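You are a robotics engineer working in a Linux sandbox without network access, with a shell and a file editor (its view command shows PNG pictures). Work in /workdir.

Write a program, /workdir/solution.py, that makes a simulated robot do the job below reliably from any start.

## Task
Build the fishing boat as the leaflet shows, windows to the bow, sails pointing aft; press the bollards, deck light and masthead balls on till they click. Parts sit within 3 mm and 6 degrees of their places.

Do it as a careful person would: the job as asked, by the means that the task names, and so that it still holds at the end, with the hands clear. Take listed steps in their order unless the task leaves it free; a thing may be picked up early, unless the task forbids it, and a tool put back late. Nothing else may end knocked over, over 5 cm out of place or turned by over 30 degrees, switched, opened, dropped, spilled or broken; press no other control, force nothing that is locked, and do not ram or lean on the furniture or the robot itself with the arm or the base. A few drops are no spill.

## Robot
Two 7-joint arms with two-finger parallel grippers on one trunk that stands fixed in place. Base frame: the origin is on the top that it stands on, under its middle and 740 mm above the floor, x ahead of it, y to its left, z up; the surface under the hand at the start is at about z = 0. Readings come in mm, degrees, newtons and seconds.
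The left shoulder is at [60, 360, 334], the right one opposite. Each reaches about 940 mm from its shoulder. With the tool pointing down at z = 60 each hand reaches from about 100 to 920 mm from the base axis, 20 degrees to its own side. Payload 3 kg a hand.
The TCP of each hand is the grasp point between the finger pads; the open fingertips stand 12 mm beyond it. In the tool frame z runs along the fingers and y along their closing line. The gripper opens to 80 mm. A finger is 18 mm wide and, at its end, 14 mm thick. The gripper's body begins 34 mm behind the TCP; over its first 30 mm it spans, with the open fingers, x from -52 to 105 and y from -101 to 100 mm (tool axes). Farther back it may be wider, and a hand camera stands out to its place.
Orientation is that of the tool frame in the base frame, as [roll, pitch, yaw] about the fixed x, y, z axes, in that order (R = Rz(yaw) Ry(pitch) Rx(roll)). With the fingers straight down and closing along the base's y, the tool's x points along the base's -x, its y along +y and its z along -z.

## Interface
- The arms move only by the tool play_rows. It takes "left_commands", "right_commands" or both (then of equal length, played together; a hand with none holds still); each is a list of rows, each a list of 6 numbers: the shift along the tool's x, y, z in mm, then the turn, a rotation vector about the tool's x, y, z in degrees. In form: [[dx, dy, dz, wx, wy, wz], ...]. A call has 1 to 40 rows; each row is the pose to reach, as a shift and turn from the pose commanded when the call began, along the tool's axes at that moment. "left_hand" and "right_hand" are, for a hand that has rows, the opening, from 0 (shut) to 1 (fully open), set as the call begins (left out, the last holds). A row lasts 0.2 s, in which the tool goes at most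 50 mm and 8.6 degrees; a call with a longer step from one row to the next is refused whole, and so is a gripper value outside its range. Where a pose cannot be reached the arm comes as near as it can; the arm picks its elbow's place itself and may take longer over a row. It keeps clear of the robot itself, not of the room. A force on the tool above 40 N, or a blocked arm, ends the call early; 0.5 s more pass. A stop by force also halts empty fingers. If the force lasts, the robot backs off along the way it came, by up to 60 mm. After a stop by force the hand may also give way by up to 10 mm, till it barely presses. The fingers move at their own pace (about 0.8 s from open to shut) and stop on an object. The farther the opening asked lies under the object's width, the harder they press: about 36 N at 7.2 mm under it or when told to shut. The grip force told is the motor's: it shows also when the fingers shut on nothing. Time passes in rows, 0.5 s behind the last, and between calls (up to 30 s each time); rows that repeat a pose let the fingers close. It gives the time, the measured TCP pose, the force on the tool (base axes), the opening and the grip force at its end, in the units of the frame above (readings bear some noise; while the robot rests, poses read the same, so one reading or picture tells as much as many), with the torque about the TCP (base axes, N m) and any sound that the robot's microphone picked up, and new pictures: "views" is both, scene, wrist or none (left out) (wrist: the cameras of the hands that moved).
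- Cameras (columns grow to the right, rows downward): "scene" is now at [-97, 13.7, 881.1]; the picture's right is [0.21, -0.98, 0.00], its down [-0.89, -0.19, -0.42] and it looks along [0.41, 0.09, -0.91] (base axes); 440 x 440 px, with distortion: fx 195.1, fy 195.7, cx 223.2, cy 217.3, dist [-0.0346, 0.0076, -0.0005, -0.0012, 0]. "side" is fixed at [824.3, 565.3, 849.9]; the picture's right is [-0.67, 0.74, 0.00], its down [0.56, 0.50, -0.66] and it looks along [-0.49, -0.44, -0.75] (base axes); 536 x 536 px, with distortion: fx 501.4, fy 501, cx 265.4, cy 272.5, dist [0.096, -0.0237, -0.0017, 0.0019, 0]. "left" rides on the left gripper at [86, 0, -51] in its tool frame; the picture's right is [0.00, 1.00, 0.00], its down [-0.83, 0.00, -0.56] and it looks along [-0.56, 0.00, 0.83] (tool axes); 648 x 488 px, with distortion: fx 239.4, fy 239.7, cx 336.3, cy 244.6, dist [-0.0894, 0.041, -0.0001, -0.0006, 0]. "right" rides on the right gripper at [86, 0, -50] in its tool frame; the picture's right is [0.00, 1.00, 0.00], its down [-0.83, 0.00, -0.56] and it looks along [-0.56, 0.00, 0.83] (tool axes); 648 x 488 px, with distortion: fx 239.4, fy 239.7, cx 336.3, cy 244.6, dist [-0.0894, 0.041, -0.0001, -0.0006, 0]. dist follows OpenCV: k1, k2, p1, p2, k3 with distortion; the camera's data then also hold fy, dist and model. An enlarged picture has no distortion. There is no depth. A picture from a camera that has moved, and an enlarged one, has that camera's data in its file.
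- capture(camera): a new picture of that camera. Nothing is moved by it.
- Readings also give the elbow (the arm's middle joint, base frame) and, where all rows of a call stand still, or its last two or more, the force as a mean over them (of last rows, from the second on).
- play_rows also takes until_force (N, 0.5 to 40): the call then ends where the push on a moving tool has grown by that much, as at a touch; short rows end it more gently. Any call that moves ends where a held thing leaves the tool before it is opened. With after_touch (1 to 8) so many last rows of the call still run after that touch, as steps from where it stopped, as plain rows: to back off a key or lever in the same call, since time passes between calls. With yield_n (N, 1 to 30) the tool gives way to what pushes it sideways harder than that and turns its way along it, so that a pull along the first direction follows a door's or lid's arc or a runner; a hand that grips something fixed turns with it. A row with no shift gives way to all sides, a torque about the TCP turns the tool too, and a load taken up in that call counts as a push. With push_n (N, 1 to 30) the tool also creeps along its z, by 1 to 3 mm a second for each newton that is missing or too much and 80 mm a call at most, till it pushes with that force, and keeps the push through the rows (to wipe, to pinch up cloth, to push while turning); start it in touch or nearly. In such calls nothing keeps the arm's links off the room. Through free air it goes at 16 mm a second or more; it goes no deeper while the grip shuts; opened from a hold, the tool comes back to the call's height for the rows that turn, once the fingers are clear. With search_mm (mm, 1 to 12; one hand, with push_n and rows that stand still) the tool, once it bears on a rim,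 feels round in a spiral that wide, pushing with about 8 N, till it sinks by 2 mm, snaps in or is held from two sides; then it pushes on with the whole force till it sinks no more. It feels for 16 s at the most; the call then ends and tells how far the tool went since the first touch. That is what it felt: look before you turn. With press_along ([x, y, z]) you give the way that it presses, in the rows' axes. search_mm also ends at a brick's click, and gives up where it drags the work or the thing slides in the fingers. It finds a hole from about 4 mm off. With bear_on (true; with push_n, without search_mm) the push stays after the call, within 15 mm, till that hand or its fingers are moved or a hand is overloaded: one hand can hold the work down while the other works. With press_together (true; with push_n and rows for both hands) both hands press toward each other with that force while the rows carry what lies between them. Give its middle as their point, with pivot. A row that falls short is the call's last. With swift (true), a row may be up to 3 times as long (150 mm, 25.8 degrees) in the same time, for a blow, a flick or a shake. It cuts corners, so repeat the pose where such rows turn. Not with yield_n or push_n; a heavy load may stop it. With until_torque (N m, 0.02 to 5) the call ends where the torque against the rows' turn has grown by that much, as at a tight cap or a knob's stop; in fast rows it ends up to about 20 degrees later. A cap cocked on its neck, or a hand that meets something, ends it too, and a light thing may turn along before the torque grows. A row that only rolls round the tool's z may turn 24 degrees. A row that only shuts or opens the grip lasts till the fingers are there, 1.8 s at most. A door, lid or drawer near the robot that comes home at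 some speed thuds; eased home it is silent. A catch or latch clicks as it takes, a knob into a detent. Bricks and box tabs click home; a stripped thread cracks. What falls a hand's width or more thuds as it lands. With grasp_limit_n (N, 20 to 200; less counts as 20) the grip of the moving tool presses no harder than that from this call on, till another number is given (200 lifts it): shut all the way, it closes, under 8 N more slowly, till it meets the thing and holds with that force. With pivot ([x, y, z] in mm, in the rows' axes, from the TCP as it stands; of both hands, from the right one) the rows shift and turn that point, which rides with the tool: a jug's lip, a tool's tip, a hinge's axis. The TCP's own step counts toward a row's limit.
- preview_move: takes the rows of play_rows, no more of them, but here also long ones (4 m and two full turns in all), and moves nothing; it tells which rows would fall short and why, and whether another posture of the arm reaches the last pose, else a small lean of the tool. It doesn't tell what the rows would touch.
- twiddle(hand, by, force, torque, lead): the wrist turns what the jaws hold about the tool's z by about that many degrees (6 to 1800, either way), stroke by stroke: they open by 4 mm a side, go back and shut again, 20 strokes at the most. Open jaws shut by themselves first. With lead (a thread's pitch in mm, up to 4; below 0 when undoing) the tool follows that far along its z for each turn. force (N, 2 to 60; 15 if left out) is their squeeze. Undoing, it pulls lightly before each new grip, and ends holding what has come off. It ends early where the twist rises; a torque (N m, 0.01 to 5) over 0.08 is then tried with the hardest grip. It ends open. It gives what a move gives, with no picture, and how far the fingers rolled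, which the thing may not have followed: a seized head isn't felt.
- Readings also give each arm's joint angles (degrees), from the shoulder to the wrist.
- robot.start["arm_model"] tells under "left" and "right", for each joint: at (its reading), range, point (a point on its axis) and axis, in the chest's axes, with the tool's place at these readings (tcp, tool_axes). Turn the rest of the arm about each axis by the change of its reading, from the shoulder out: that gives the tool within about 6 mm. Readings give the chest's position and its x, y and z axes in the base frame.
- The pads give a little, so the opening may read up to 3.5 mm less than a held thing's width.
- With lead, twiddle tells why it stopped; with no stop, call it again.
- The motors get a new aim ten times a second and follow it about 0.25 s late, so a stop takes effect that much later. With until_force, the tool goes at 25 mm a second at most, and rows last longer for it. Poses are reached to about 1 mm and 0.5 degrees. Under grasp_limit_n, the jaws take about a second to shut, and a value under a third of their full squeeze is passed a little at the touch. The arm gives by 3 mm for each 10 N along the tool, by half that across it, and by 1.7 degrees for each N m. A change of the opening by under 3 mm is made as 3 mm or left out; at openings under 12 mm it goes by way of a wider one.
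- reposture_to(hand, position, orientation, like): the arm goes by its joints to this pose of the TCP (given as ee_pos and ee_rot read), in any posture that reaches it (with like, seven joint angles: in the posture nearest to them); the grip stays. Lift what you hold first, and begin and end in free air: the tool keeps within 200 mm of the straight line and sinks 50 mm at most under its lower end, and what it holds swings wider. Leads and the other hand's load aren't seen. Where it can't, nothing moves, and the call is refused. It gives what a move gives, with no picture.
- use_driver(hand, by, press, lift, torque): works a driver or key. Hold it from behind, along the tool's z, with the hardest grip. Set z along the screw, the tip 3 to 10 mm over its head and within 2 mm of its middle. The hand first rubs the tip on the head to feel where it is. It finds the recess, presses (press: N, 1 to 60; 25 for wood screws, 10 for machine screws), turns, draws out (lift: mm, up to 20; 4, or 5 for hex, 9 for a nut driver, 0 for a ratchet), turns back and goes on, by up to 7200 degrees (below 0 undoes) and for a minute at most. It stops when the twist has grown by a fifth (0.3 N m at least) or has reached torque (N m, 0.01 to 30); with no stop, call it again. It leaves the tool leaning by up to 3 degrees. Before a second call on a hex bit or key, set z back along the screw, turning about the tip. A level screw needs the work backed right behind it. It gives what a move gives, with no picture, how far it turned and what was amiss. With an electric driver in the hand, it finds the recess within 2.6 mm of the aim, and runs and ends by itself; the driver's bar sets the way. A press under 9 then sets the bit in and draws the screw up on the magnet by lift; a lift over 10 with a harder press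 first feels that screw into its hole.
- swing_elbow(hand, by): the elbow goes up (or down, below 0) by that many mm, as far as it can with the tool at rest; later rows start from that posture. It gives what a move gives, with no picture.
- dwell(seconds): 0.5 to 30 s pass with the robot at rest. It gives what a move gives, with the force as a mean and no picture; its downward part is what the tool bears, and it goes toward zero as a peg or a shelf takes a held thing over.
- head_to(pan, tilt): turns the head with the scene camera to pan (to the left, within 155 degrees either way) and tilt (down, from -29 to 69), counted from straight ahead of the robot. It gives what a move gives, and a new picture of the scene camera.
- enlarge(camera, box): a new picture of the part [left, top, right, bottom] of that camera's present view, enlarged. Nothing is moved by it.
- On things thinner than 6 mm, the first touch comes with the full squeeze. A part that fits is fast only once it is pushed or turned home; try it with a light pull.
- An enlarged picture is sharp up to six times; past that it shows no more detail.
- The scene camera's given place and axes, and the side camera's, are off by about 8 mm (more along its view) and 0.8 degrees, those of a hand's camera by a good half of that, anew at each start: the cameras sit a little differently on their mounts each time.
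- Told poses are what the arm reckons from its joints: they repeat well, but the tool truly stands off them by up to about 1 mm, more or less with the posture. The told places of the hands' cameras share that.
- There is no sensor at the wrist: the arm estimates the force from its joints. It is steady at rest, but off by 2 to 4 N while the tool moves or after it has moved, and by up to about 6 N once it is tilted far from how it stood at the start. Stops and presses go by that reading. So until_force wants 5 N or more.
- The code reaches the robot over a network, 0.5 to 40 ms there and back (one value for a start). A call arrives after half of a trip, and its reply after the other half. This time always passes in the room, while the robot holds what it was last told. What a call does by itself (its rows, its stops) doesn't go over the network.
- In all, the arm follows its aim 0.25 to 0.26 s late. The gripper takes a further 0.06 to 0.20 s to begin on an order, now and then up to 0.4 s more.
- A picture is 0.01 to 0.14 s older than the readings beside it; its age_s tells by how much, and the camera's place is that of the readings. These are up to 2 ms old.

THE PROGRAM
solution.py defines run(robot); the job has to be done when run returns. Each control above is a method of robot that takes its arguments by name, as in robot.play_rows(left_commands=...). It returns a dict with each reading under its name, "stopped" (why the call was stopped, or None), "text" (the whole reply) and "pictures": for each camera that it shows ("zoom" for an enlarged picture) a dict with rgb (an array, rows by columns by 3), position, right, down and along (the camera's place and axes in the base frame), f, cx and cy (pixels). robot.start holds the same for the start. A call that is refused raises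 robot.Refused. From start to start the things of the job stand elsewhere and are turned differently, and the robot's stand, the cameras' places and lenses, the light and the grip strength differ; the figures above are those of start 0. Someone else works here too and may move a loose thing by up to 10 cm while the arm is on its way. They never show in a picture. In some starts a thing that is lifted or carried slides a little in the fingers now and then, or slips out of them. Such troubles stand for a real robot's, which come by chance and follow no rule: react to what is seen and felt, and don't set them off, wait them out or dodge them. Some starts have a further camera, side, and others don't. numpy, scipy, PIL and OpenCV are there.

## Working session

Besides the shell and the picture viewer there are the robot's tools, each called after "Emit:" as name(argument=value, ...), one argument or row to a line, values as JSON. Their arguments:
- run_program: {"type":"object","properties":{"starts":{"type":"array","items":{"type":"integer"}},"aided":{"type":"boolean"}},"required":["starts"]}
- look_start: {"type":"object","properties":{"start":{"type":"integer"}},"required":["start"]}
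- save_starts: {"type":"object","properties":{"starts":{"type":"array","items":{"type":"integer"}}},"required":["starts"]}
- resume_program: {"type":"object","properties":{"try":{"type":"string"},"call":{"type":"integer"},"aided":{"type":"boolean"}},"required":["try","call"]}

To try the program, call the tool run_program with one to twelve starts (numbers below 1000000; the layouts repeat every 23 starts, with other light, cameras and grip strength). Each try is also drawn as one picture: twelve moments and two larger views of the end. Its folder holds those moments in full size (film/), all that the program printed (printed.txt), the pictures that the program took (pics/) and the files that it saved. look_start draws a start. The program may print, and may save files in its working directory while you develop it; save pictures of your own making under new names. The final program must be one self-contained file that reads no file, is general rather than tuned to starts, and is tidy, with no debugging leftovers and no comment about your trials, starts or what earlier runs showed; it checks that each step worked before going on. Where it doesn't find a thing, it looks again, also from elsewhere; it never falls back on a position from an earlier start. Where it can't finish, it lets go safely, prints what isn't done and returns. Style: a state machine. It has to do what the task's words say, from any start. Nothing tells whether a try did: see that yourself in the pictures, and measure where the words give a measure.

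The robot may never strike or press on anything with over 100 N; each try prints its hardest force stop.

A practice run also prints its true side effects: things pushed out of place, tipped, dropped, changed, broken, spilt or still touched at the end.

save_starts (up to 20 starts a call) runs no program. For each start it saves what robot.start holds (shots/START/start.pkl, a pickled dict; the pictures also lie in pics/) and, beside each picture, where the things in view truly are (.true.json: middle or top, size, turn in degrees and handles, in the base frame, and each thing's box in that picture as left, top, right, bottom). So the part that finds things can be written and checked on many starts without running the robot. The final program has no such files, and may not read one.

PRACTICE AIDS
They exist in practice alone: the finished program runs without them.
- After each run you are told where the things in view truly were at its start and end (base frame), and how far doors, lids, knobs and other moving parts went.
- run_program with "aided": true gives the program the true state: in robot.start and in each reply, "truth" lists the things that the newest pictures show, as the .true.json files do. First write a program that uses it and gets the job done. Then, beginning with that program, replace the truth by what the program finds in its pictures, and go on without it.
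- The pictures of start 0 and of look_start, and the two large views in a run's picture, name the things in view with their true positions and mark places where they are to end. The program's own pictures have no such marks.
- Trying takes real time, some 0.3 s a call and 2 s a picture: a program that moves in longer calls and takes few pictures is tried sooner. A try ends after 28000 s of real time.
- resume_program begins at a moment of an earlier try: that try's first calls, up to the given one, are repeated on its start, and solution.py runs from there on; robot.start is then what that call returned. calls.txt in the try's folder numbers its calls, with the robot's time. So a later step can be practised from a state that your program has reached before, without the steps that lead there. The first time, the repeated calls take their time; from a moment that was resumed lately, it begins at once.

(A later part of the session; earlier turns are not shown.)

```bash
cd /workdir && cat > /tmp/e2.py <<'EOF'
import sys; sys.path.insert(0,'dev'); from ed import *
sub('d_kit.py','''    bite: float = 4.5       # how much of that range the pads have to cover
''','''    bite: float = 4.5       # how much of that range the pads have to cover
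    swing: float = 0.0      # how far they turn a sail by its cloth as they shut
''')
sub('d_kit.py','''        sides = [*(Side(frame(yaw=skew), width, length, self.grippable, self.holds) for skew in self.skews),
''','''        sides = [*(Side(frame(yaw=skew), width, length, self.grippable, self.holds, swing=skew - np.clip(skew, -33, 33))
                   for skew in self.skews),
''')
sub('d_kit.py','''                (0, height), (0, 22, -22), ways=(ON_PORT, ON_STARBOARD, ON_LEECH), edgewise=(by_head,))''',
'''                (0, height), (0, 22, -22, 45, -45, 58, -58), ways=(ON_PORT, ON_STARBOARD, ON_LEECH),
                edgewise=(by_head,))''')
sub('g_plan.py','''    opening = width + PICK_PLAY + 2 * np.abs(shift) + np.hypot(roll, skew) * (0.15 + width / 200)
''','''    opening = width + PICK_PLAY + 2 * np.abs(shift) + np.hypot(roll, skew) * (0.15 + width / 200) + 0.6 * swing
''')
sub('g_plan.py','''    axes, width, length, heights = side.axes, side.width, side.length, side.heights
''','''    axes, width, length, heights, swing = side.axes, side.width, side.length, side.heights, abs(side.swing)
''')
sub('g_plan.py','''    found["stance"], found["grip"] = inverse(like) @ found["tool"], inverse(like) @ aims @ tilted
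''','''    found["stance"] = inverse(like) @ found["tool"]
    found["grip"] = inverse(like @ frame(yaw=side.swing)) @ aims @ tilted
''')
sub('g_plan.py','''spinning / 2 + lean)''','''spinning / 2 + lean + swing / 4)''')
sub('dev/tail.py',"""say('==',name,step,'t=%.0f'%REC.t);""","""say('==',name,step,'t=%.0f'%REC.t,'m%.0f'%(__import__('resource').getrusage(0).ru_maxrss/1e3));""")
EOF
python3 /tmp/e2.py; time python3 dev/m8.py "orange sail" 34_63 | cut -c1-260;  python3 dev/m8.py "white sail" 34_63 | tail -1 | cut -c1-260; python3 dev/lint.py
```

```text
34_63 rack (257.33 395.15 -0.00 | yaw -104.4 lean 0.0) table [-108.6 -548.1  707.4  649.9] [(array([ 572., -418.,    0.]), array([ 698., -312.,  110.])), (array([ 602., -528.,    0.]), array([ 698., -422.,  110.]))]
  slant 28 [206.4 332.2  97.5] [0.76, 0.45, -0.47] 5.3 0 [6.0, -3.0, 3.0] [199.0, 352.0, 92.0]
  slant 28 [206.4 332.2  97.5] [-0.76, -0.45, 0.47] 5.3 0 [-6.0, 3.0, 3.0] [199.0, 352.0, 92.0]
  slant 40 [207.  332.5  97.1] [-0.66, -0.39, 0.64] 4.6 0 [-6.0, 3.0, -3.0] [202.0, 354.0, 96.0]
  slant 40 [207.  332.5  97.1] [0.66, 0.39, -0.64] 4.6 0 [6.0, -3.0, -3.0] [202.0, 354.0, 96.0]
  slant 50 [207.4 332.8  96.6] [0.55, 0.33, -0.77] 3.7 0 [6.0, -3.0, -3.0] [202.0, 354.0, 94.0]
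23 right cost 18.8 (pick 15.3 place 3.5) w16/35 grip [-1.6  1.  79.5] tilt 28 slant 28/28 q [ 51.  63.  42.  56. -15.  90.  52.] -> [109. -13. -45. 130.  -6.  87.   8.] z 181 idle 0
105 right cost 22.5 (pick 19.3 place 3.2) w16/43 grip [ 2.6  1.7 68.6] tilt 50 slant 50/50 q [64. 55. 11. 70. 54. 45. 79.] -> [ 38.   5.  29. 127.  68.  43.  69.] z 166 idle 0
unused top []
real	0m9.565s
user	0m9.533s
sys	0m0.199s
```

```bash
cd /workdir && python3 build.py dev/tail.py dev/opt.py && cp -r src bak/src_16 && df -h /workdir | tail -1 && du -sh runs
```

```text
/dev/vda        252G  3.6G   78G   5% /
1.8G	runs
```

Emit:
run_program(
  starts=[22,63,73,9,11,12,19,20,21,3,86,96],
  aided=true,
)

```text
start 22: the program ran to its end; ended at 1021 s after 710 calls; force stops 0; side effects: none; picture: runs/035_start22/film.png
truly, at the start (base frame, mm): boat hull middle [170.0, -77.0, 68.0], turned -74.0 degrees; deckhouse middle [252.0, -377.0, 13.0], turned 10.0 degrees; wheelhouse middle [102.0, -562.0, 16.0], turned -66.0 degrees; cabin roof middle [422.0, -417.0, 8.0], turned -26.0 degrees; red side lamp middle [307.0, -107.0, 9.0], turned 53.0 degrees; green side lamp middle [379.0, 32.0, 9.0], turned 27.0 degrees; smokestack middle [314.0, -500.0, 23.0], turned -139.0 degrees; teal fish load middle [461.0, -294.0, 12.0], turned -94.0 degrees; orange fish load middle [531.0, -365.0, 12.0], turned 147.0 degrees; winch drum middle [367.0, -12.0, 11.0], turned 152.0 degrees; mast middle [456.0, 174.0, 82.0], turned -94.0 degrees; orange sail middle [389.0, 214.0, 54.0], turned -94.0 degrees; mast middle [466.0, 323.0, 82.0], turned -94.0 degrees; white sail middle [396.0, 318.0, 48.0], turned -94.0 degrees; deck light middle [235.0, -533.0, 8.0], turned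 133.0 degrees; bollard middle [396.0, -116.0, 9.0], turned -80.0 degrees
truly, at the end (base frame, mm): boat hull middle [169.0, -40.0, 68.0], turned -94.0 degrees; deckhouse middle [174.0, 28.0, 75.0], turned 86.0 degrees; wheelhouse middle [172.0, 5.0, 104.0], turned -94.0 degrees; cabin roof middle [173.0, 5.0, 128.0], turned 86.0 degrees; red side lamp middle [194.0, 3.0, 137.0], turned 50.0 degrees; green side lamp middle [152.0, 6.0, 137.0], turned -7.0 degrees; smokestack middle [176.0, 51.0, 111.0], turned -98.0 degrees; teal fish load middle [169.0, -51.0, 74.0], turned -93.0 degrees; orange fish load middle [166.0, -88.0, 74.0], turned 86.0 degrees; winch drum middle [160.0, -179.0, 73.0], turned -167.0 degrees; mast middle [162.0, -139.0, 132.0], turned -109.0 degrees; orange sail middle [164.0, -103.0, 143.0], turned -93.0 degrees; mast middle [179.0, 97.0, 132.0], turned 54.0 degrees; white sail middle [181.0, 121.0, 134.0], turned -95.0 degrees; mast collar middle [162.0, -140.0, 94.0], turned -17.0 degrees; deck light middle [172.0, 4.0, 140.0], turned -4.0 degrees
left 0 real 2008 | 2 [488] take: the fingers didn't get round the part; [489] approach: no free way for the left arm

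start 63: the program ran to its end; ended at 892 s after 668 calls; force stops 0; side effects: none; picture: runs/035_start63/film.png
truly, at the start (base frame, mm): boat hull middle [234.0, 77.0, 68.0], turned -87.0 degrees; deckhouse middle [256.0, -187.0, 13.0], turned 27.0 degrees; wheelhouse middle [355.0, -150.0, 16.0], turned 59.0 degrees; cabin roof middle [268.0, -446.0, 8.0], turned -150.0 degrees; red side lamp middle [348.0, 67.0, 9.0], turned -176.0 degrees; green side lamp middle [139.0, -4.0, 9.0], turned -133.0 degrees; smokestack middle [437.0, -340.0, 23.0], turned 142.0 degrees; teal fish load middle [73.0, -149.0, 12.0], turned -7.0 degrees; orange fish load middle [277.0, -345.0, 12.0], turned 110.0 degrees; winch drum middle [110.0, -92.0, 11.0], turned 39.0 degrees; mast middle [273.0, 314.0, 82.0], turned -105.0 degrees; orange sail middle [214.0, 366.0, 54.0], turned -105.0 degrees; mast middle [311.0, 459.0, 82.0], turned -105.0 degrees; white sail middle [240.0, 467.0, 48.0], turned -105.0 degrees; mast collar middle [400.0, 447.0, 8.0], turned -39.0 degrees; deck light middle [432.0, -218.0, 8.0], turned 39.0 degrees
truly, at the end (base frame, mm): boat hull middle [234.0, 77.0, 68.0], turned -87.0 degrees; deckhouse middle [230.0, 145.0, 75.0], turned -87.0 degrees; wheelhouse middle [231.0, 121.0, 104.0], turned -86.0 degrees; cabin roof middle [231.0, 121.0, 128.0], turned 94.0 degrees; red side lamp middle [252.0, 123.0, 137.0], turned -173.0 degrees; green side lamp middle [211.0, 120.0, 137.0], turned 168.0 degrees; smokestack middle [228.0, 169.0, 111.0], turned -139.0 degrees; teal fish load middle [234.0, 66.0, 74.0], turned -85.0 degrees; orange fish load middle [236.0, 28.0, 74.0], turned 93.0 degrees; winch drum middle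 [242.0, -62.0, 73.0], turned 72.0 degrees; mast middle [239.0, -22.0, 132.0], turned -124.0 degrees; orange sail middle [237.0, 14.0, 143.0], turned -86.0 degrees; mast middle [226.0, 215.0, 132.0], turned -9.0 degrees; white sail middle [225.0, 239.0, 134.0], turned -87.0 degrees; mast collar middle [239.0, -23.0, 94.0], turned -125.0 degrees; deck light middle [231.0, 121.0, 139.0], turned 5.0 degrees
left 0 real 1728 | 0

start 73: the program ran to its end; ended at 1307 s after 623 calls; force stops 0; side effects: none; picture: runs/035_start73/film.png
truly, at the start (base frame, mm): boat hull middle [223.0, 17.0, 68.0], turned -103.0 degrees; deckhouse middle [260.0, -296.0, 13.0], turned -148.0 degrees; wheelhouse middle [18.0, -147.0, 16.0], turned -131.0 degrees; cabin roof middle [421.0, -183.0, 8.0], turned -1.0 degrees; red side lamp middle [169.0, 243.0, 9.0], turned -1.0 degrees; green side lamp middle [288.0, 237.0, 9.0], turned 96.0 degrees; smokestack middle [374.0, -10.0, 23.0], turned 39.0 degrees; teal fish load middle [250.0, -388.0, 12.0], turned 104.0 degrees; orange fish load middle [494.0, -175.0, 12.0], turned 157.0 degrees; winch drum middle [398.0, -259.0, 11.0], turned -18.0 degrees; mast middle [448.0, 264.0, 82.0], turned -94.0 degrees; orange sail middle [380.0, 304.0, 54.0], turned -94.0 degrees; mast middle [458.0, 413.0, 82.0], turned -94.0 degrees; white sail middle [388.0, 408.0, 48.0], turned -94.0 degrees; mast collar middle [236.0, 397.0, 8.0], turned -71.0 degrees; deck light middle [166.0, -383.0, 8.0], turned -143.0 degrees
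truly, at the end (base frame, mm): boat hull middle [223.0, 17.0, 68.0], turned -103.0 degrees; deckhouse middle [238.0, 83.0, 75.0], turned -103.0 degrees; wheelhouse middle [234.0, 60.0, 104.0], turned -103.0 degrees; cabin roof middle [233.0, 60.0, 128.0], turned 77.0 degrees; red side lamp middle [169.0, 243.0, 9.0], turned -1.0 degrees; green side lamp middle [288.0, 237.0, 9.0], turned 96.0 degrees; smokestack middle [244.0, 106.0, 111.0], turned 54.0 degrees; teal fish load middle [258.0, -424.0, 16.0], turned 64.0 degrees; orange fish load middle [212.0, -31.0, 74.0], turned -104.0 degrees; winch drum middle [191.0, -118.0, 73.0], turned -90.0 degrees; mast middle [200.0, -79.0, 132.0], turned -162.0 degrees; orange sail middle [208.0, -44.0, 143.0], turned -104.0 degrees; mast middle [255.0, 151.0, 132.0], turned -146.0 degrees; white sail middle [261.0, 175.0, 134.0], turned -104.0 degrees; mast collar middle [200.0, -81.0, 94.0], turned -125.0 degrees; deck light middle [142.0, -385.0, 8.0], turned 140.0 degrees
left 4 real 7871 | 28 [621] plan: no way to bring the deck light to its place; [621] plan: no way to bring the teal fish load to its place; [621] plan: no way to bring the teal fish load to its place; [621] plan: no way to bring the teal fish load to its place

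start 9: the program ran to its end; ended at 853 s after 648 calls; force stops 0; side effects: none; picture: runs/035_start9/film.png
truly, at the start (base frame, mm): boat hull middle [272.0, 96.0, 68.0], turned -88.0 degrees; deckhouse middle [323.0, -319.0, 13.0], turned 134.0 degrees; wheelhouse middle [41.0, -188.0, 16.0], turned -138.0 degrees; cabin roof middle [280.0, -149.0, 8.0], turned 18.0 degrees; red side lamp middle [514.0, 158.0, 9.0], turned -64.0 degrees; green side lamp middle [265.0, 398.0, 9.0], turned -100.0 degrees; smokestack middle [375.0, -156.0, 23.0], turned 108.0 degrees; teal fish load middle [465.0, -163.0, 12.0], turned 118.0 degrees; orange fish load middle [563.0, -292.0, 12.0], turned 23.0 degrees; winch drum middle [144.0, -209.0, 11.0], turned 142.0 degrees; mast middle [415.0, 346.0, 82.0], turned -88.0 degrees; orange sail middle [343.0, 379.0, 54.0], turned -88.0 degrees; mast middle [408.0, 496.0, 82.0], turned -88.0 degrees; white sail middle [339.0, 483.0, 48.0], turned -88.0 degrees; mast collar middle [171.0, 358.0, 8.0], turned -156.0 degrees; deck light middle [465.0, 156.0, 8.0], turned 172.0 degrees
truly, at the end (base frame, mm): boat hull middle [272.0, 96.0, 68.0], turned -88.0 degrees; deckhouse middle [269.0, 164.0, 75.0], turned -88.0 degrees; wheelhouse middle [270.0, 140.0, 104.0], turned -88.0 degrees; cabin roof middle [271.0, 140.0, 128.0], turned 91.0 degrees; red side lamp middle [292.0, 141.0, 137.0], turned -77.0 degrees; green side lamp middle [251.0, 140.0, 137.0], turned -53.0 degrees; smokestack middle [269.0, 188.0, 111.0], turned 154.0 degrees; teal fish load middle [272.0, 85.0, 74.0], turned 92.0 degrees; orange fish load middle [273.0, 47.0, 74.0], turned 92.0 degrees; winch drum middle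 [276.0, -43.0, 73.0], turned -141.0 degrees; mast middle [275.0, -3.0, 132.0], turned -33.0 degrees; orange sail middle [272.0, 33.0, 143.0], turned -87.0 degrees; mast middle [268.0, 234.0, 132.0], turned -132.0 degrees; white sail middle [268.0, 258.0, 133.0], turned -90.0 degrees; mast collar middle [275.0, -5.0, 94.0], turned -58.0 degrees; deck light middle [270.0, 140.0, 139.0], turned 1.0 degrees
left 0 real 1669 | 0

start 11: the program ran to its end; ended at 849 s after 630 calls; force stops 0; side effects: none; picture: runs/035_start11/film.png
truly, at the start (base frame, mm): boat hull middle [258.0, 48.0, 68.0], turned -89.0 degrees; deckhouse middle [443.0, -336.0, 13.0], turned -78.0 degrees; wheelhouse middle [249.0, -294.0, 16.0], turned -93.0 degrees; cabin roof middle [521.0, -177.0, 8.0], turned 100.0 degrees; red side lamp middle [390.0, 169.0, 9.0], turned -25.0 degrees; green side lamp middle [391.0, 92.0, 9.0], turned 151.0 degrees; smokestack middle [412.0, -151.0, 23.0], turned -150.0 degrees; teal fish load middle [390.0, -63.0, 12.0], turned 108.0 degrees; orange fish load middle [355.0, -172.0, 12.0], turned 10.0 degrees; winch drum middle [155.0, -72.0, 11.0], turned 137.0 degrees; mast middle [338.0, 399.0, 82.0], turned -87.0 degrees; orange sail middle [266.0, 431.0, 54.0], turned -87.0 degrees; mast middle [330.0, 549.0, 82.0], turned -87.0 degrees; white sail middle [260.0, 535.0, 48.0], turned -87.0 degrees; mast collar middle [498.0, 440.0, 8.0], turned 72.0 degrees; deck light middle [298.0, -392.0, 8.0], turned -27.0 degrees
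truly, at the end (base frame, mm): boat hull middle [258.0, 48.0, 68.0], turned -89.0 degrees; deckhouse middle [258.0, 115.0, 75.0], turned -89.0 degrees; wheelhouse middle [257.0, 92.0, 104.0], turned -89.0 degrees; cabin roof middle [258.0, 92.0, 128.0], turned 91.0 degrees; red side lamp middle [279.0, 92.0, 137.0], turned -53.0 degrees; green side lamp middle [237.0, 92.0, 137.0], turned 137.0 degrees; smokestack middle [257.0, 138.0, 111.0], turned -119.0 degrees; teal fish load middle [259.0, 36.0, 74.0], turned 91.0 degrees; orange fish load middle [260.0, -1.0, 74.0], turned 91.0 degrees; winch drum middle [261.0, -92.0, 73.0], turned -163.0 degrees; mast middle [260.0, -52.0, 132.0], turned 32.0 degrees; orange sail middle [260.0, -16.0, 143.0], turned -90.0 degrees; mast middle [256.0, 185.0, 132.0], turned -167.0 degrees; white sail middle [256.0, 209.0, 133.0], turned -89.0 degrees; mast collar middle [260.0, -53.0, 94.0], turned -62.0 degrees; deck light middle [258.0, 92.0, 139.0], turned 17.0 degrees
left 0 real 1559 | 1 [122] take: the part is not where it was

start 12: the program ran to its end; ended at 887 s after 650 calls; force stops 0; side effects: none; picture: runs/035_start12/film.png
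truly, at the start (base frame, mm): boat hull middle [295.0, 3.0, 68.0], turned -88.0 degrees; deckhouse middle [48.0, -111.0, 13.0], turned 36.0 degrees; wheelhouse middle [335.0, -375.0, 16.0], turned 155.0 degrees; cabin roof middle [175.0, -126.0, 8.0], turned 85.0 degrees; red side lamp middle [95.0, 75.0, 9.0], turned -39.0 degrees; green side lamp middle [167.0, 157.0, 9.0], turned -86.0 degrees; smokestack middle [463.0, -114.0, 23.0], turned -26.0 degrees; teal fish load middle [173.0, -277.0, 12.0], turned -47.0 degrees; orange fish load middle [361.0, -279.0, 12.0], turned -16.0 degrees; winch drum middle [412.0, -342.0, 11.0], turned 153.0 degrees; mast middle [461.0, 268.0, 82.0], turned -114.0 degrees; orange sail middle [411.0, 330.0, 54.0], turned -114.0 degrees; mast middle [522.0, 405.0, 82.0], turned -114.0 degrees; white sail middle [453.0, 425.0, 48.0], turned -114.0 degrees; mast collar middle [277.0, 297.0, 8.0], turned -173.0 degrees; deck light middle [216.0, -397.0, 8.0], turned -89.0 degrees
truly, at the end (base frame, mm): boat hull middle [295.0, 3.0, 68.0], turned -88.0 degrees; deckhouse middle [293.0, 71.0, 75.0], turned 92.0 degrees; wheelhouse middle [294.0, 47.0, 104.0], turned -88.0 degrees; cabin roof middle [293.0, 47.0, 128.0], turned 93.0 degrees; red side lamp middle [313.0, 48.0, 137.0], turned -37.0 degrees; green side lamp middle [273.0, 46.0, 137.0], turned -129.0 degrees; smokestack middle [292.0, 94.0, 111.0], turned -9.0 degrees; teal fish load middle [295.0, -9.0, 74.0], turned -88.0 degrees; orange fish load middle [296.0, -46.0, 74.0], turned -88.0 degrees; winch drum middle [300.0, -136.0, 73.0], turned 155.0 degrees; mast middle [299.0, -96.0, 132.0], turned -89.0 degrees; orange sail middle [298.0, -60.0, 143.0],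 turned -89.0 degrees; mast middle [291.0, 141.0, 132.0], turned -145.0 degrees; white sail middle [289.0, 165.0, 134.0], turned -86.0 degrees; mast collar middle [298.0, -97.0, 94.0], turned -170.0 degrees; deck light middle [294.0, 47.0, 139.0], turned 18.0 degrees
left 0 real 1773 | 1 [153] take: the part is not where it was

start 19: the program ran to its end; ended at 896 s after 656 calls; force stops 0; side effects: none; picture: runs/035_start19/film.png
truly, at the start (base frame, mm): boat hull middle [285.0, -11.0, 68.0], turned -90.0 degrees; deckhouse middle [143.0, 10.0, 13.0], turned 59.0 degrees; wheelhouse middle [218.0, -324.0, 16.0], turned -24.0 degrees; cabin roof middle [341.0, -454.0, 8.0], turned -81.0 degrees; red side lamp middle [305.0, 451.0, 9.0], turned 92.0 degrees; green side lamp middle [571.0, 376.0, 9.0], turned 127.0 degrees; smokestack middle [460.0, -133.0, 23.0], turned -24.0 degrees; teal fish load middle [524.0, -416.0, 12.0], turned 36.0 degrees; orange fish load middle [379.0, -271.0, 12.0], turned -17.0 degrees; winch drum middle [389.0, -338.0, 11.0], turned 111.0 degrees; mast middle [485.0, 270.0, 82.0], turned -81.0 degrees; orange sail middle [410.0, 295.0, 54.0], turned -81.0 degrees; mast middle [462.0, 418.0, 82.0], turned -81.0 degrees; white sail middle [394.0, 398.0, 48.0], turned -81.0 degrees; deck light middle [278.0, -235.0, 8.0], turned 64.0 degrees; bollard middle [387.0, -80.0, 9.0], turned -175.0 degrees
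truly, at the end (base frame, mm): boat hull middle [285.0, -11.0, 68.0], turned -90.0 degrees; deckhouse middle [285.0, 57.0, 75.0], turned -90.0 degrees; wheelhouse middle [285.0, 34.0, 104.0], turned -90.0 degrees; cabin roof middle [285.0, 33.0, 128.0], turned 90.0 degrees; red side lamp middle [306.0, 33.0, 137.0], turned 77.0 degrees; green side lamp middle [264.0, 34.0, 137.0], turned 155.0 degrees; smokestack middle [285.0, 80.0, 111.0], turned 21.0 degrees; teal fish load middle [285.0, -22.0, 74.0], turned 91.0 degrees; orange fish load middle [284.0, -60.0, 74.0], turned -89.0 degrees; winch drum middle [285.0, -150.0, 73.0], turned 101.0 degrees; mast middle [285.0, -110.0, 132.0], turned -153.0 degrees; orange sail middle [286.0, -74.0, 143.0], turned -90.0 degrees; mast middle [285.0, 127.0, 132.0], turned -79.0 degrees; white sail middle [285.0, 152.0, 134.0], turned -90.0 degrees; mast collar middle [285.0, -112.0, 94.0], turned 133.0 degrees; deck light middle [285.0, 33.0, 139.0], turned 8.0 degrees
left 0 real 1802 | 1 [63] take: the part is not where it was

start 20: the program ran to its end; ended at 926 s after 705 calls; force stops 0; side effects: none; picture: runs/035_start20/film.png
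truly, at the start (base frame, mm): boat hull middle [256.0, -40.0, 68.0], turned -95.0 degrees; deckhouse middle [136.0, -500.0, 13.0], turned -59.0 degrees; wheelhouse middle [244.0, -491.0, 16.0], turned 20.0 degrees; cabin roof middle [513.0, -248.0, 8.0], turned -16.0 degrees; red side lamp middle [375.0, 143.0, 9.0], turned 167.0 degrees; green side lamp middle [584.0, 345.0, 9.0], turned -1.0 degrees; smokestack middle [239.0, -286.0, 23.0], turned -13.0 degrees; teal fish load middle [407.0, 33.0, 12.0], turned -107.0 degrees; orange fish load middle [417.0, -123.0, 12.0], turned -85.0 degrees; winch drum middle [578.0, -301.0, 11.0], turned 3.0 degrees; mast middle [368.0, 242.0, 82.0], turned -102.0 degrees; orange sail middle [307.0, 291.0, 54.0], turned -102.0 degrees; mast middle [398.0, 389.0, 82.0], turned -102.0 degrees; white sail middle [328.0, 393.0, 48.0], turned -102.0 degrees; mast collar middle [454.0, 196.0, 8.0], turned 92.0 degrees; deck light middle [535.0, -361.0, 8.0], turned -172.0 degrees
truly, at the end (base frame, mm): boat hull middle [256.0, -40.0, 68.0], turned -95.0 degrees; deckhouse middle [262.0, 27.0, 75.0], turned 85.0 degrees; wheelhouse middle [261.0, 4.0, 104.0], turned -95.0 degrees; cabin roof middle [260.0, 4.0, 128.0], turned 86.0 degrees; red side lamp middle [281.0, 3.0, 137.0], turned 86.0 degrees; green side lamp middle [240.0, 6.0, 137.0], turned 23.0 degrees; smokestack middle [265.0, 50.0, 111.0], turned 73.0 degrees; teal fish load middle [255.0, -52.0, 74.0], turned -95.0 degrees; orange fish load middle [252.0, -89.0, 74.0], turned -95.0 degrees; winch drum middle [243.0, -179.0, 73.0], turned -32.0 degrees; mast middle [248.0, -139.0, 132.0], turned -129.0 degrees; orange sail middle [251.0, -104.0, 143.0],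 turned -95.0 degrees; mast middle [269.0, 97.0, 132.0], turned -169.0 degrees; white sail middle [271.0, 121.0, 133.0], turned -95.0 degrees; mast collar middle [247.0, -140.0, 94.0], turned 41.0 degrees; deck light middle [260.0, 4.0, 139.0], turned -6.0 degrees
left 0 real 1809 | 1 [337] take: the part is not where it was

start 21: the program ran to its end; ended at 2012 s after 1944 calls; force stops 1, the hardest at 63 N; side effects: none; picture: runs/035_start21/film.png
truly, at the start (base frame, mm): boat hull middle [285.0, -10.0, 68.0], turned -90.0 degrees; deckhouse middle [324.0, -380.0, 13.0], turned 140.0 degrees; wheelhouse middle [155.0, -133.0, 16.0], turned -6.0 degrees; cabin roof middle [188.0, -298.0, 8.0], turned -132.0 degrees; red side lamp middle [182.0, 188.0, 9.0], turned 84.0 degrees; green side lamp middle [254.0, 422.0, 9.0], turned 134.0 degrees; smokestack middle [377.0, -106.0, 23.0], turned -129.0 degrees; teal fish load middle [459.0, 52.0, 12.0], turned -166.0 degrees; orange fish load middle [605.0, -228.0, 12.0], turned -40.0 degrees; winch drum middle [310.0, -244.0, 11.0], turned -105.0 degrees; mast middle [390.0, 233.0, 82.0], turned -117.0 degrees; orange sail middle [345.0, 298.0, 54.0], turned -117.0 degrees; mast middle [460.0, 366.0, 82.0], turned -117.0 degrees; white sail middle [393.0, 390.0, 48.0], turned -117.0 degrees; mast collar middle [206.0, 262.0, 8.0], turned 87.0 degrees; deck light middle [195.0, -186.0, 8.0], turned 57.0 degrees
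truly, at the end (base frame, mm): boat hull middle [256.0, 3.0, 68.0], turned -94.0 degrees; deckhouse middle [261.0, 70.0, 75.0], turned -94.0 degrees; wheelhouse middle [259.0, 47.0, 104.0], turned -94.0 degrees; cabin roof middle [259.0, 47.0, 128.0], turned -94.0 degrees; red side lamp middle [279.0, 45.0, 137.0], turned 95.0 degrees; green side lamp middle [239.0, 48.0, 137.0], turned -170.0 degrees; smokestack middle [262.0, 93.0, 111.0], turned -134.0 degrees; teal fish load middle [255.0, -9.0, 74.0], turned 86.0 degrees; orange fish load middle [251.0, -46.0, 74.0], turned -95.0 degrees; winch drum middle [245.0, -136.0, 73.0], turned -126.0 degrees; mast middle [249.0, -96.0, 132.0], turned -83.0 degrees; orange sail middle [251.0, -61.0, 143.0], turned -94.0 degrees; mast middle [266.0, 140.0, 132.0], turned -98.0 degrees; white sail middle [267.0, 165.0, 133.0], turned -92.0 degrees; mast collar middle [248.0, -97.0, 94.0], turned 53.0 degrees; deck light middle [259.0, 47.0, 139.0], turned -24.0 degrees
left 0 real 5013 | 10 [1594] lift_off: the aft mast doesn't go on; [1742] lift_off: the aft mast doesn't go on; [1759] lift_off: a part slipped in the right hand; [1907] approach: the right arm stopped on its way: stopped (right hand): the force on the tool passed its limi

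start 3: the program ran to its end; ended at 1560 s after 1252 calls; force stops 3, the hardest at 41 N; side effects: none; picture: runs/035_start3/film.png
truly, at the start (base frame, mm): boat hull middle [288.0, 55.0, 68.0], turned -90.0 degrees; deckhouse middle [217.0, -316.0, 13.0], turned 109.0 degrees; wheelhouse middle [456.0, -49.0, 16.0], turned 26.0 degrees; cabin roof middle [95.0, -175.0, 8.0], turned -119.0 degrees; red side lamp middle [429.0, 352.0, 9.0], turned 16.0 degrees; green side lamp middle [176.0, 403.0, 9.0], turned -78.0 degrees; smokestack middle [450.0, -247.0, 23.0], turned 58.0 degrees; teal fish load middle [429.0, -143.0, 12.0], turned -3.0 degrees; orange fish load middle [408.0, 70.0, 12.0], turned 96.0 degrees; winch drum middle [278.0, -207.0, 11.0], turned -127.0 degrees; mast middle [363.0, 430.0, 82.0], turned -66.0 degrees; orange sail middle [284.0, 434.0, 54.0], turned -66.0 degrees; mast middle [301.0, 567.0, 82.0], turned -66.0 degrees; white sail middle [242.0, 528.0, 48.0], turned -66.0 degrees; mast collar middle [491.0, 255.0, 8.0], turned -74.0 degrees; deck light middle [81.0, 43.0, 8.0], turned -80.0 degrees
truly, at the end (base frame, mm): boat hull middle [288.0, 55.0, 68.0], turned -90.0 degrees; deckhouse middle [288.0, 123.0, 75.0], turned -90.0 degrees; wheelhouse middle [287.0, 99.0, 104.0], turned -90.0 degrees; cabin roof middle [288.0, 99.0, 128.0], turned 90.0 degrees; red side lamp middle [308.0, 100.0, 137.0], turned -74.0 degrees; green side lamp middle [441.0, -219.0, 9.0], turned -37.0 degrees; smokestack middle [288.0, 146.0, 111.0], turned 121.0 degrees; teal fish load middle [287.0, 44.0, 74.0], turned 91.0 degrees; orange fish load middle [288.0, 6.0, 74.0], turned 90.0 degrees; winch drum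 middle [289.0, -84.0, 73.0], turned 158.0 degrees; mast middle [288.0, -45.0, 132.0], turned -116.0 degrees; orange sail middle [288.0, -10.0, 143.0], turned -90.0 degrees; mast middle [287.0, 192.0, 132.0], turned -148.0 degrees; white sail middle [242.0, 528.0, 48.0], turned -66.0 degrees; mast collar middle [288.0, -46.0, 94.0], turned -89.0 degrees; deck light middle [277.0, 87.0, 136.0], turned 147.0 degrees
left 4 real 3422 | 18 [1202] aim: something is in the way over the green side lamp's place; [1211] aim: something is in the way over the green side lamp's place; [1235] aim: something is in the way over the green side lamp's place; [1241] aim: something is in the way over the green side lamp's place

start 86: the program ran to its end; ended at 881 s after 653 calls; force stops 0; side effects: none; picture: runs/035_start86/film.png
truly, at the start (base frame, mm): boat hull middle [234.0, 77.0, 68.0], turned -87.0 degrees; deckhouse middle [256.0, -187.0, 13.0], turned 27.0 degrees; wheelhouse middle [355.0, -150.0, 16.0], turned 59.0 degrees; cabin roof middle [268.0, -446.0, 8.0], turned -150.0 degrees; red side lamp middle [348.0, 67.0, 9.0], turned -176.0 degrees; green side lamp middle [139.0, -4.0, 9.0], turned -133.0 degrees; smokestack middle [437.0, -340.0, 23.0], turned 142.0 degrees; teal fish load middle [73.0, -149.0, 12.0], turned -7.0 degrees; orange fish load middle [277.0, -345.0, 12.0], turned 110.0 degrees; winch drum middle [110.0, -92.0, 11.0], turned 39.0 degrees; mast middle [273.0, 314.0, 82.0], turned -105.0 degrees; orange sail middle [214.0, 366.0, 54.0], turned -105.0 degrees; mast middle [311.0, 459.0, 82.0], turned -105.0 degrees; white sail middle [240.0, 467.0, 48.0], turned -105.0 degrees; mast collar middle [400.0, 447.0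, 8.0], turned -39.0 degrees; deck light middle [432.0, -218.0, 8.0], turned 39.0 degrees
truly, at the end (base frame, mm): boat hull middle [234.0, 78.0, 68.0], turned -86.0 degrees; deckhouse middle [229.0, 146.0, 75.0], turned -86.0 degrees; wheelhouse middle [231.0, 122.0, 104.0], turned -86.0 degrees; cabin roof middle [231.0, 122.0, 128.0], turned -86.0 degrees; red side lamp middle [252.0, 123.0, 137.0], turned -173.0 degrees; green side lamp middle [210.0, 120.0, 137.0], turned -177.0 degrees; smokestack middle [228.0, 168.0, 111.0], turned -139.0 degrees; teal fish load middle [235.0, 66.0, 74.0], turned -86.0 degrees; orange fish load middle [237.0, 28.0, 74.0], turned 93.0 degrees; winch drum middle [242.0, -61.0, 73.0], turned 72.0 degrees; mast middle [240.0, -21.0, 132.0], turned -105.0 degrees; orange sail middle [238.0, 14.0, 143.0], turned -86.0 degrees; mast middle [225.0, 215.0, 132.0], turned -13.0 degrees; white sail middle [224.0, 239.0, 133.0], turned -86.0 degrees; mast collar middle [240.0, -23.0, 94.0], turned -109.0 degrees; deck light middle [231.0, 122.0, 139.0], turned 3.0 degrees
left 0 real 1629 | 0

start 96: the program ran to its end; ended at 988 s after 797 calls; force stops 3, the hardest at 40 N; side effects: none; picture: runs/035_start96/film.png
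truly, at the start (base frame, mm): boat hull middle [223.0, 17.0, 68.0], turned -103.0 degrees; deckhouse middle [260.0, -296.0, 13.0], turned -148.0 degrees; wheelhouse middle [18.0, -147.0, 16.0], turned -131.0 degrees; cabin roof middle [421.0, -183.0, 8.0], turned -1.0 degrees; red side lamp middle [169.0, 243.0, 9.0], turned -1.0 degrees; green side lamp middle [288.0, 237.0, 9.0], turned 96.0 degrees; smokestack middle [374.0, -10.0, 23.0], turned 39.0 degrees; teal fish load middle [250.0, -388.0, 12.0], turned 104.0 degrees; orange fish load middle [494.0, -175.0, 12.0], turned 157.0 degrees; winch drum middle [398.0, -259.0, 11.0], turned -18.0 degrees; mast middle [448.0, 264.0, 82.0], turned -94.0 degrees; orange sail middle [380.0, 304.0, 54.0], turned -94.0 degrees; mast middle [458.0, 413.0, 82.0], turned -94.0 degrees; white sail middle [388.0, 408.0, 48.0], turned -94.0 degrees; mast collar middle [236.0, 397.0, 8.0], turned -71.0 degrees; deck light middle [166.0, -383.0, 8.0], turned -143.0 degrees
truly, at the end (base frame, mm): boat hull middle [223.0, 17.0, 68.0], turned -104.0 degrees; deckhouse middle [238.0, 82.0, 75.0], turned -104.0 degrees; wheelhouse middle [233.0, 59.0, 104.0], turned -104.0 degrees; cabin roof middle [233.0, 59.0, 128.0], turned 78.0 degrees; red side lamp middle [253.0, 55.0, 137.0], turned 57.0 degrees; green side lamp middle [214.0, 63.0, 137.0], turned 23.0 degrees; smokestack middle [244.0, 105.0, 111.0], turned 44.0 degrees; teal fish load middle [220.0, 6.0, 74.0], turned 77.0 degrees; orange fish load middle [211.0, -31.0, 74.0], turned -103.0 degrees; winch drum middle [190.0, -119.0, 73.0], turned -107.0 degrees; mast middle [199.0, -80.0, 132.0], turned 12.0 degrees; orange sail middle [208.0, -45.0, 143.0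], turned -105.0 degrees; mast middle [256.0, 150.0, 132.0], turned -148.0 degrees; white sail middle [261.0, 174.0, 133.0], turned -104.0 degrees; mast collar middle [199.0, -81.0, 94.0], turned 154.0 degrees; deck light middle [233.0, 59.0, 140.0], turned -30.0 degrees
left 0 real 1878 | 2 [251] take: the part is not where it was; [632] take: a part slipped in the left hand
```

```bash
cd /workdir && for s in 73 3 21 96; do echo "=== $s"; grep -n "TROUBLE\|EXC\|STOPPED\|passed its" runs/035_start$s/log.txt | cut -c1-170 | awk '{k=$0; sub(/^[0-9]+: *\[[0-9]+\]/,"",k); if(k!=p) print; p=k}' | head -24; grep -o " m[0-9]*$" runs/035_start$s/log.txt | tail -1; done; sed -n 120,200p dev/tail.py | cut -c1-220
```

```text
=== 73
 m294
=== 3
1434:   [1029] r rows1 [ 0.3 -0.5  1.4  0.   0.   0. ]  -> [266.4, 100.2, 155.3] F [0.0, -2.1, 4.2] w 12.2 27.4 stopped in row 1 (right hand): the force on the tool passe
1446:   [1041] r rows1 [ 0.3 -0.2  1.4  0.   0.   0. ]  -> [265.7, 100.3, 155.1] F [0.9, -1.6, 5.0] w 12.2 27.3 stopped in row 1 (right hand): the force on the tool passe
1578:   [1138] r rows5 [ 0.2  0.1  7.5 -0.1 -0.   0.2] until_force=6 -> [439.7, -219.4, 14.5] F [1.5, -1.6, 1.2] w 12.2 27.0 stopped in row 5 (right hand): the force on t
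 m320
=== 21
2464:   [1907] STOPPED reposture_to stopped (right hand): the force on the tool passed its limit at 63 N (the readings are from after the stop); the commanded pose is now
2465:[1907] BLOCKED the right arm stopped on its way: stopped (right hand): the force on the tool passed its limit at 63 N (the readings are from after the stop); the com
 m310
=== 96
210:   [108] r rows1 [-0.1  0.3  1.4  0.   0.   0. ]  -> [287.6, 172.5, 75.6] F [-0.6, -2.0, 4.9] w 13.4 23.5 stopped in row 1 (right hand): the force on the tool passed 
243:   [137] r rows1 [-0.6  0.5  1.4  0.   0.   0. ]  -> [286.7, 171.2, 75.4] F [-2.1, -0.7, 4.7] w 13.4 23.8 stopped in row 1 (right hand): the force on the tool passed 
251:   [145] r rows1 [-0.5  0.4  1.4  0.   0.   0. ]  -> [286.9, 171.3, 74.8] F [-1.2, -0.1, 5.7] w 13.4 23.9 stopped in row 1 (right hand): the force on the tool passed 
 m286
                if OPT['stop'] and OPT['stop'](name,step): return State.DONE
                try: return fn(b)
                except Trouble as e: say('BLOCKED',e); NOTES.append(f'[{REC.n}] {name}: {e}'[:110]); raise
                except Exception: say('EXC',traceback.format_exc()); NOTES.append(f'[{REC.n}] {name}: EXC '+traceback.format_exc()[-150:]); raise
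            return w
        setattr(Builder,st.name.lower(),make(st.name.lower(),getattr(Builder,st.name.lower())))
watch_states()
DROPS={}
def load_name(h): return next((s.name for s,p in h.world.parts.items() if p is h.load),None)
def force_drop(h):
    DROPS.pop(load_name(h)); say('FORCED DROP',load_name(h),pp(h.load.pose))
    REC.play_rows(**{h.name+'_commands':STANDSTILL*3,h.name+'_hand':min(1,(h.opening+7)/80)})
    h.play(STANDSTILL,0)
_wd=Hand.withdraw
def wd(h,**o):
    d=DROPS.get(load_name(h))
    if d and d[0]=='lift' and G.get('STATE')=='take':
        h.glide(raised(h.pose,min(d[1],h.way_out-h.pose[2,3]),h.lean),12,**o); force_drop(h)
    return _wd(h,**o)
Hand.withdraw=wd
_rp=Hand.reposture
def rp(h,q):
    r=_rp(h,q); d=DROPS.get(load_name(h))
    if r and d and d[0]=='carry' and G.get('STATE')=='carry':
        d[1]-=1
        if d[1]<=0: force_drop(h)
    return r
Hand.reposture=rp
def run(robot):
    global REC,LOG,EV
    REC=Rec(robot); t0=time.time()
    if REC.f: LOG=open('log.txt','w'); EV=open('events.pkl','wb')
    b=G['B']=Builder(REC)
    if OPT.get('drops'):
        rng=np.random.default_rng(int(abs(robot.start['pictures']['scene']['rgb'].sum()))%100000+OPT.get('seed',0))
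        for group in OPT['drops']:
            DROPS[str(rng.choice(group))]=['lift',rng.uniform(35,75)] if rng.random()<OPT.get('lift',0.5) else ['carry',int(rng.integers(1,3))]
        say('DROPS',DROPS)
    try:
        if OPT.get('resume'):
            d=OPT['resume']; by=restore(b.world,d); REC.n=d['call']
            for h in b.hands.values():
                e=d['hands'][h.name]; h.correction,h.mount,h.green=(np.array(e[k]) for k in('correction','mount','green'))
                if e['load']: h.load,h.grip=by[e['load']],np.array(e['grip'])
            b.scout.strangers=[(np.array(p),r) for p,r in d['strangers']]; b.scout.head_correction=np.array(d['head']); b.uncalibrated=[]; b.scout.bare=np.unpackbits(np.frombuffer(bytes.fromhex(d['bare']),np.uint8))[:len
            b.todo=[s for s in STEPS if s.name not in d['done']]
            b.run(State.SURVEY)
        else: b.run()
    except Exception:
        if hasattr(type(robot),'offline'): raise
        print(traceback.format_exc()); NOTES.append('CRASH '+traceback.format_exc()[-300:])
    say('END sim %.0f real %.0f cpu %.0f'%(REC.t,time.time()-t0,time.process_time()))
    _print('left',len(b.todo),'real %.0f'%(time.time()-t0),'|',len(NOTES),'; '.join(NOTES[-4:]))
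```

```bash
cd /workdir && for s in 73 3 21 96; do echo "=== $s"; grep "BLOCKED\|EXC" runs/035_start$s/log.txt | cut -c1-120 | awk '{k=$0; sub(/^ *\[[0-9]+\]/,"",k); if(k!=p) print; p=k}' | head -12; done; bash dev/seg.sh 35_96 88 150 | cut -c1-150
```

```text
=== 73
[183] BLOCKED a part slipped in the right hand
[208] BLOCKED the grip missed the part
[250] BLOCKED no way to bring the teal fish load to its place
[324] BLOCKED a part slipped in the right hand
[376] BLOCKED no way to bring the teal fish load to its place
[386] BLOCKED a part slipped in the right hand
[414] BLOCKED no way to bring the teal fish load to its place
[414] BLOCKED no way to bring the deck light to its place
[438] BLOCKED no way to bring the teal fish load to its place
[438] BLOCKED no way to bring the deck light to its place
[469] BLOCKED no way to bring the teal fish load to its place
[469] BLOCKED no way to bring the deck light to its place
=== 3
[161] BLOCKED the part is not where it was
[201] BLOCKED the grip missed the part
[451] BLOCKED no way to bring the green side lamp to its place
[739] BLOCKED the green side lamp doesn't go on
[954] BLOCKED something is in the way over the green side lamp's place
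=== 21
[180] BLOCKED a part slipped in the right hand
[683] BLOCKED the aft mast doesn't go on
[1759] BLOCKED a part slipped in the right hand
[1907] BLOCKED the right arm stopped on its way: stopped (right hand): the force on the tool passed its limit at 63 N (t
=== 96
[251] BLOCKED the part is not where it was
[632] BLOCKED a part slipped in the left hand
[89] measure_grip: [0, 0, 0.2, 0, 0, 0] share 0.56 0.57 part (285.56 174.45 112.14 | yaw 31.8 lean 0.6)
[89] == sight port bollard t=137 m286
[91] measure_seat: (287.69 172.25 61.90 | yaw -103.3 lean 0) hull (224.61 18.00 -0.09 | yaw -103.3 lean 0)
[91] == aim port bollard t=137 m286
[92] r rows5 [ 1.1 2.5 38.4 -0.1 -0.6 0 ] uf=14 -> [287.9, 171.7, 88.4] F [0.4, -0.4, -0.6] w 13.8 24.1
[93] measure_grip: [0, 0, 0, 0, 0, 0] share 0.61 0.61 part (288.04 171.73 73.74 | yaw 31.7 lean 0.2)
[93] == press port bollard t=140 m286
[94] r rows7 [ 0.1 0 10.2 0 0. 0 ] uf=7 -> [287.9, 172.3, 78.7] F [0.1, -1.3, -0.3] w 13.8 23.8
[95] r rows1 [-0.1 0.1 1.4 0 0. 0 ] -> [288.0, 172.4, 78.5] F [0, -1.2, 2.0] w 13.8 24.3
[96] r rows1 [-0.1 0.1 1.4 0 0. 0 ] -> [288.0, 172.3, 78.5] F [-0.6, -1.1, 5.9] w 13.8 24.4
[97] r rows1 [-0.2 0 1.4 0 0. 0 ] -> [288.0, 172.3, 78.4] F [-0.9, -1.6, 7.9] w 13.8 24.3
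[98] r rows1 [-0.3 0 1.4 0 0. 0 ] -> [288.0, 172.5, 78.4] F [-1.3, -2.5, 10.3] w 13.8 23.9
[99] r rows1 [0 0 -4.2 0 0. 0 ] -> [287.9, 172.2, 78.5] F [-0.2, -0.8, 4.1] w 13.8 24.4
[100] measure_grip: [0, 0, 0, 0, 0, 0] share 0.52 0.51 part (288.01 171.87 63.79 | yaw 31.7 lean 0.1)
[101] r rows1 [-0.1 0 1.4 0 0. 0 ] -> [287.7, 172.1, 78.5] F [1.3, -0.7, 5.3] w 13.8 23.9
[102] r rows1 [0.1 0.1 1.4 0 0. 0 ] -> [287.7, 172.2, 78.4] F [-0.3, -1.2, 7.5] w 13.8 24.3
[103] r rows1 [-0.1 0 1.4 0 0. 0 ] -> [287.9, 172.4, 78.4] F [-0.3, -1.6, 9.4] w 13.8 24.5
[104] r rows1 [-0.2 0.1 1.4 0 0. 0 ] -> [287.8, 172.9, 77.9] F [0.2, -3.2, 13.3] w 13.8 23.6
[105] r rows1 [-0.2 0.3 1.4 0 0. 0 ] -> [287.5, 172.8, 76.4] F [0.7, -1.0, 12.3] w 13.8 23.6
[106] r rows1 [0 0.1 1.4 0 0. 0 ] -> [287.9, 172.8, 75.6] F [-0.6, -1.4, 14.8] w 13.4 23.9
[107] r rows1 [-0.2 0 1.4 0 0. 0 ] -> [287.9, 172.8, 75.6] F [0.5, -2.3, 16.3] w 13.4 24.0
[108] r rows1 [-0.1 0.3 1.4 0 0. 0 ] -> [287.6, 172.5, 75.6] F [-0.6, -2.0, 4.9] w 13.4 23.5 stopped in row 1 (right hand): the force on the tool pass
[109] r rows1 [-0.3 0.1 1.4 0 0. 0 ] -> [287.8, 173.0, 75.6] F [0, -0.6, 4.1] w 13.4 23.5
[110] r rows1 [-0.1 0 1.4 0 0. 0 ] -> [287.9, 173.0, 75.6] F [-0.8, -1.4, 8.6] w 13.4 24.3
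[111] r rows1 [-0.2 0 1.4 0 0. 0 ] -> [287.8, 173.1, 75.5] F [0.8, -2.1, 10.1] w 13.4 24.2
[112] r rows1 [-0.1 0.3 1.4 0 0. 0 ] -> [287.8, 173.1, 75.5] F [0.4, -3.2, 12.4] w 13.4 24.1
[113] r rows1 [-0.2 0.4 1.4 0 0. 0 ] -> [287.9, 173.1, 75.3] F [0, -2.3, 16.0] w 13.4 23.7
[114] r rows1 [ 0.1 0 -12.1 0 0. 0 ] -> [287.4, 171.3, 79.6] F [2.3, 0.7, -4.4] w 13.4 23.6
[115] measure_grip: [0, 0, 2.9, 0, 0, 0] share 0.26 0.53 part (287.46 171.40 67.70 | yaw 31.7 lean 0.3)
[115] == lift_off port bollard t=156 m286
[116] r rows4 [ 0 0. -47.6 0 0. 0 ] -> [287.6, 171.2, 127.1] F [0.9, 0.6, -4.2] w 13.4 24.5
[116] == sight port bollard t=157 m286
[118] measure_seat: (287.66 171.60 61.52 | yaw -103.5 lean 0) hull (224.01 17.61 -0.53 | yaw -103.5 lean 0)
[118] == aim port bollard t=157 m286
[119] r rows6 [-1.7 -0.4 41.8 0 -0.3 0 ] uf=14 -> [285.6, 171.3, 85.6] F [0.7, -1.0, 0.7] w 13.4 23.8
[120] measure_grip: [0, 0, 0, 0, 0, 0] share 0.51 0.51 part (285.49 171.40 73.77 | yaw 31.7 lean 0.3)
[121] r rows1 [ 0.2 0.9 0.2 -0.3 0.1 0 ] uf=14 -> [285.6, 170, 85.2] F [0.2, -0.7, 0] w 13.4 23.9
[122] measure_grip: [0, 0, 0, 0, 0, 0] share 0.53 0.54 part (285.80 170.27 73.49 | yaw 31.7 lean 0.3)
[122] == press port bollard t=161 m286
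[123] r rows7 [ 0 0 10. 0 0. 0.] uf=7 -> [286.8, 170.5, 76.3] F [-0.9, 2.3, 1.9] w 13.4 23.7
[124] r rows1 [ 0.1 -0.5 1.4 0 0. 0 ] -> [286.8, 170.7, 75.9] F [-2.2, -1.1, 5.2] w 13.4 24.1
[125] r rows1 [-0.3 -0.1 1.4 0 0. 0 ] -> [286.5, 171.1, 75.5] F [-0.7, -2.0, 7.0] w 13.4 24.2
[126] r rows1 [-0.2 0.1 1.4 0 0. 0 ] -> [286.5, 171.0, 75.3] F [-0.4, -0.8, 8.8] w 13.4 23.7
[127] r rows1 [-0.1 0 1.4 0 0. 0 ] -> [286.6, 171.1, 75.0] F [-0.7, -2.0, 11.3] w 13.4 23.9
[128] r rows1 [ 0 0. -3.4 0 0. 0 ] -> [286.6, 171.0, 75.5] F [0.1, 0.1, 5.1] w 13.4 24.0
[129] measure_grip: [0, -0.1, -0.1, 0, 0, 0] share 0.33 0.27 part (286.77 171.44 63.53 | yaw 31.7 lean 0.5)
[130] r rows1 [ 0 -0.1 1.4 0 0. 0 ] -> [286.6, 171.0, 75.3] F [-0.3, -0.6, 8.1] w 13.4 24.0
[131] r rows1 [-0.1 -0.1 1.4 0 0. 0 ] -> [286.6, 171.1, 75.0] F [-0.8, -1.9, 10.8] w 13.4 24.0
[132] r rows1 [-0.2 0.1 1.4 0 0. 0 ] -> [286.5, 171.1, 74.6] F [-1.4, -2.9, 13.3] w 13.4 24.0
[133] r rows1 [-0.4 0.2 1.4 0 0. 0 ] -> [286.5, 171.1, 74.6] F [0.8, -0.7, 14.5] w 13.4 23.8
[134] r rows1 [0.1 0 1.4 0 0. 0 ] -> [286.5, 171.1, 74.5] F [0.3, -1.6, 16.7] w 13.4 23.4
[135] r rows1 [-0.1 0.1 1.4 0 0. 0 ] -> [286.5, 171.2, 74.5] F [-0.1, -1.7, 16.9] w 13.4 24.4
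[136] r rows1 [-0.1 0.1 1.4 0 0. 0 ] -> [286.5, 171.3, 74.5] F [-1.3, -5.3, 22.6] w 13.4 23.8
[137] r rows1 [-0.6 0.5 1.4 0 0. 0 ] -> [286.7, 171.2, 75.4] F [-2.1, -0.7, 4.7] w 13.4 23.8 stopped in row 1 (right hand): the force on the tool pass
[138] r rows1 [-0.3 -0.2 1.4 0 0. 0 ] -> [286.8, 171.3, 75.2] F [-2.5, -1.1, 6.4] w 13.4 23.7
[139] r rows1 [-0.4 -0.2 1.4 0 0. 0 ] -> [286.7, 171.5, 75.0] F [-0.7, -2.1, 8.6] w 13.4 23.6
[140] r rows1 [-0.2 0.1 1.4 0 0. 0 ] -> [286.9, 171.5, 74.7] F [-0.6, -2.8, 10.9] w 13.4 24.2
[141] r rows1 [-0.3 0.2 1.4 0 0. 0 ] -> [286.9, 171.6, 74.6] F [-1.3, -1.7, 13.9] w 13.4 24.6
[142] r rows1 [-0.3 0 1.4 0 0. 0 ] -> [287.0, 171.7, 74.6] F [-2.0, -3.6, 17.7] w 13.4 23.4
[143] r rows1 [-0.5 0.2 1.4 0 0. 0 ] -> [286.9, 171.5, 74.6] F [1.5, 2.3, 13.8] w 13.4 23.9
[144] r rows1 [ 0.4 -0.3 1.4 0 0. 0 ] -> [286.9, 171.7, 74.6] F [-1.1, -4.7, 24.5] w 13.4 24.0
[145] r rows1 [-0.5 0.4 1.4 0 0. 0 ] -> [286.9, 171.3, 74.8] F [-1.2, -0.1, 5.7] w 13.4 23.9 stopped in row 1 (right hand): the force on the tool pass
[146] r rows1 [-0.1 -0.2 1.4 0 0. 0 ] -> [287.0, 171.6, 74.8] F [-1.7, -0.6, 6.2] w 13.4 24.0
[147] r rows1 [-0.2 -0.2 1.4 0 0. 0 ] -> [286.9, 171.7, 74.7] F [-0.8, -1.9, 8.9] w 13.4 23.8
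[148] r rows1 [-0.2 0.1 1.4 0 0. 0 ] -> [286.9, 171.7, 74.6] F [-0.9, -3.3, 11.1] w 13.4 24.2
[149] r rows1 [-0.4 0.2 1.4 0 0. 0 ] -> [286.9, 171.8, 74.6] F [-1.8, -5.4, 15.9] w 13.4 23.6
[150] r rows1 [-0.6 0.4 1.4 0 0. 0 ] -> [287.0, 171.8, 74.6] F [-0.3, 0.9, 11.7] w 13.4 23.7
```

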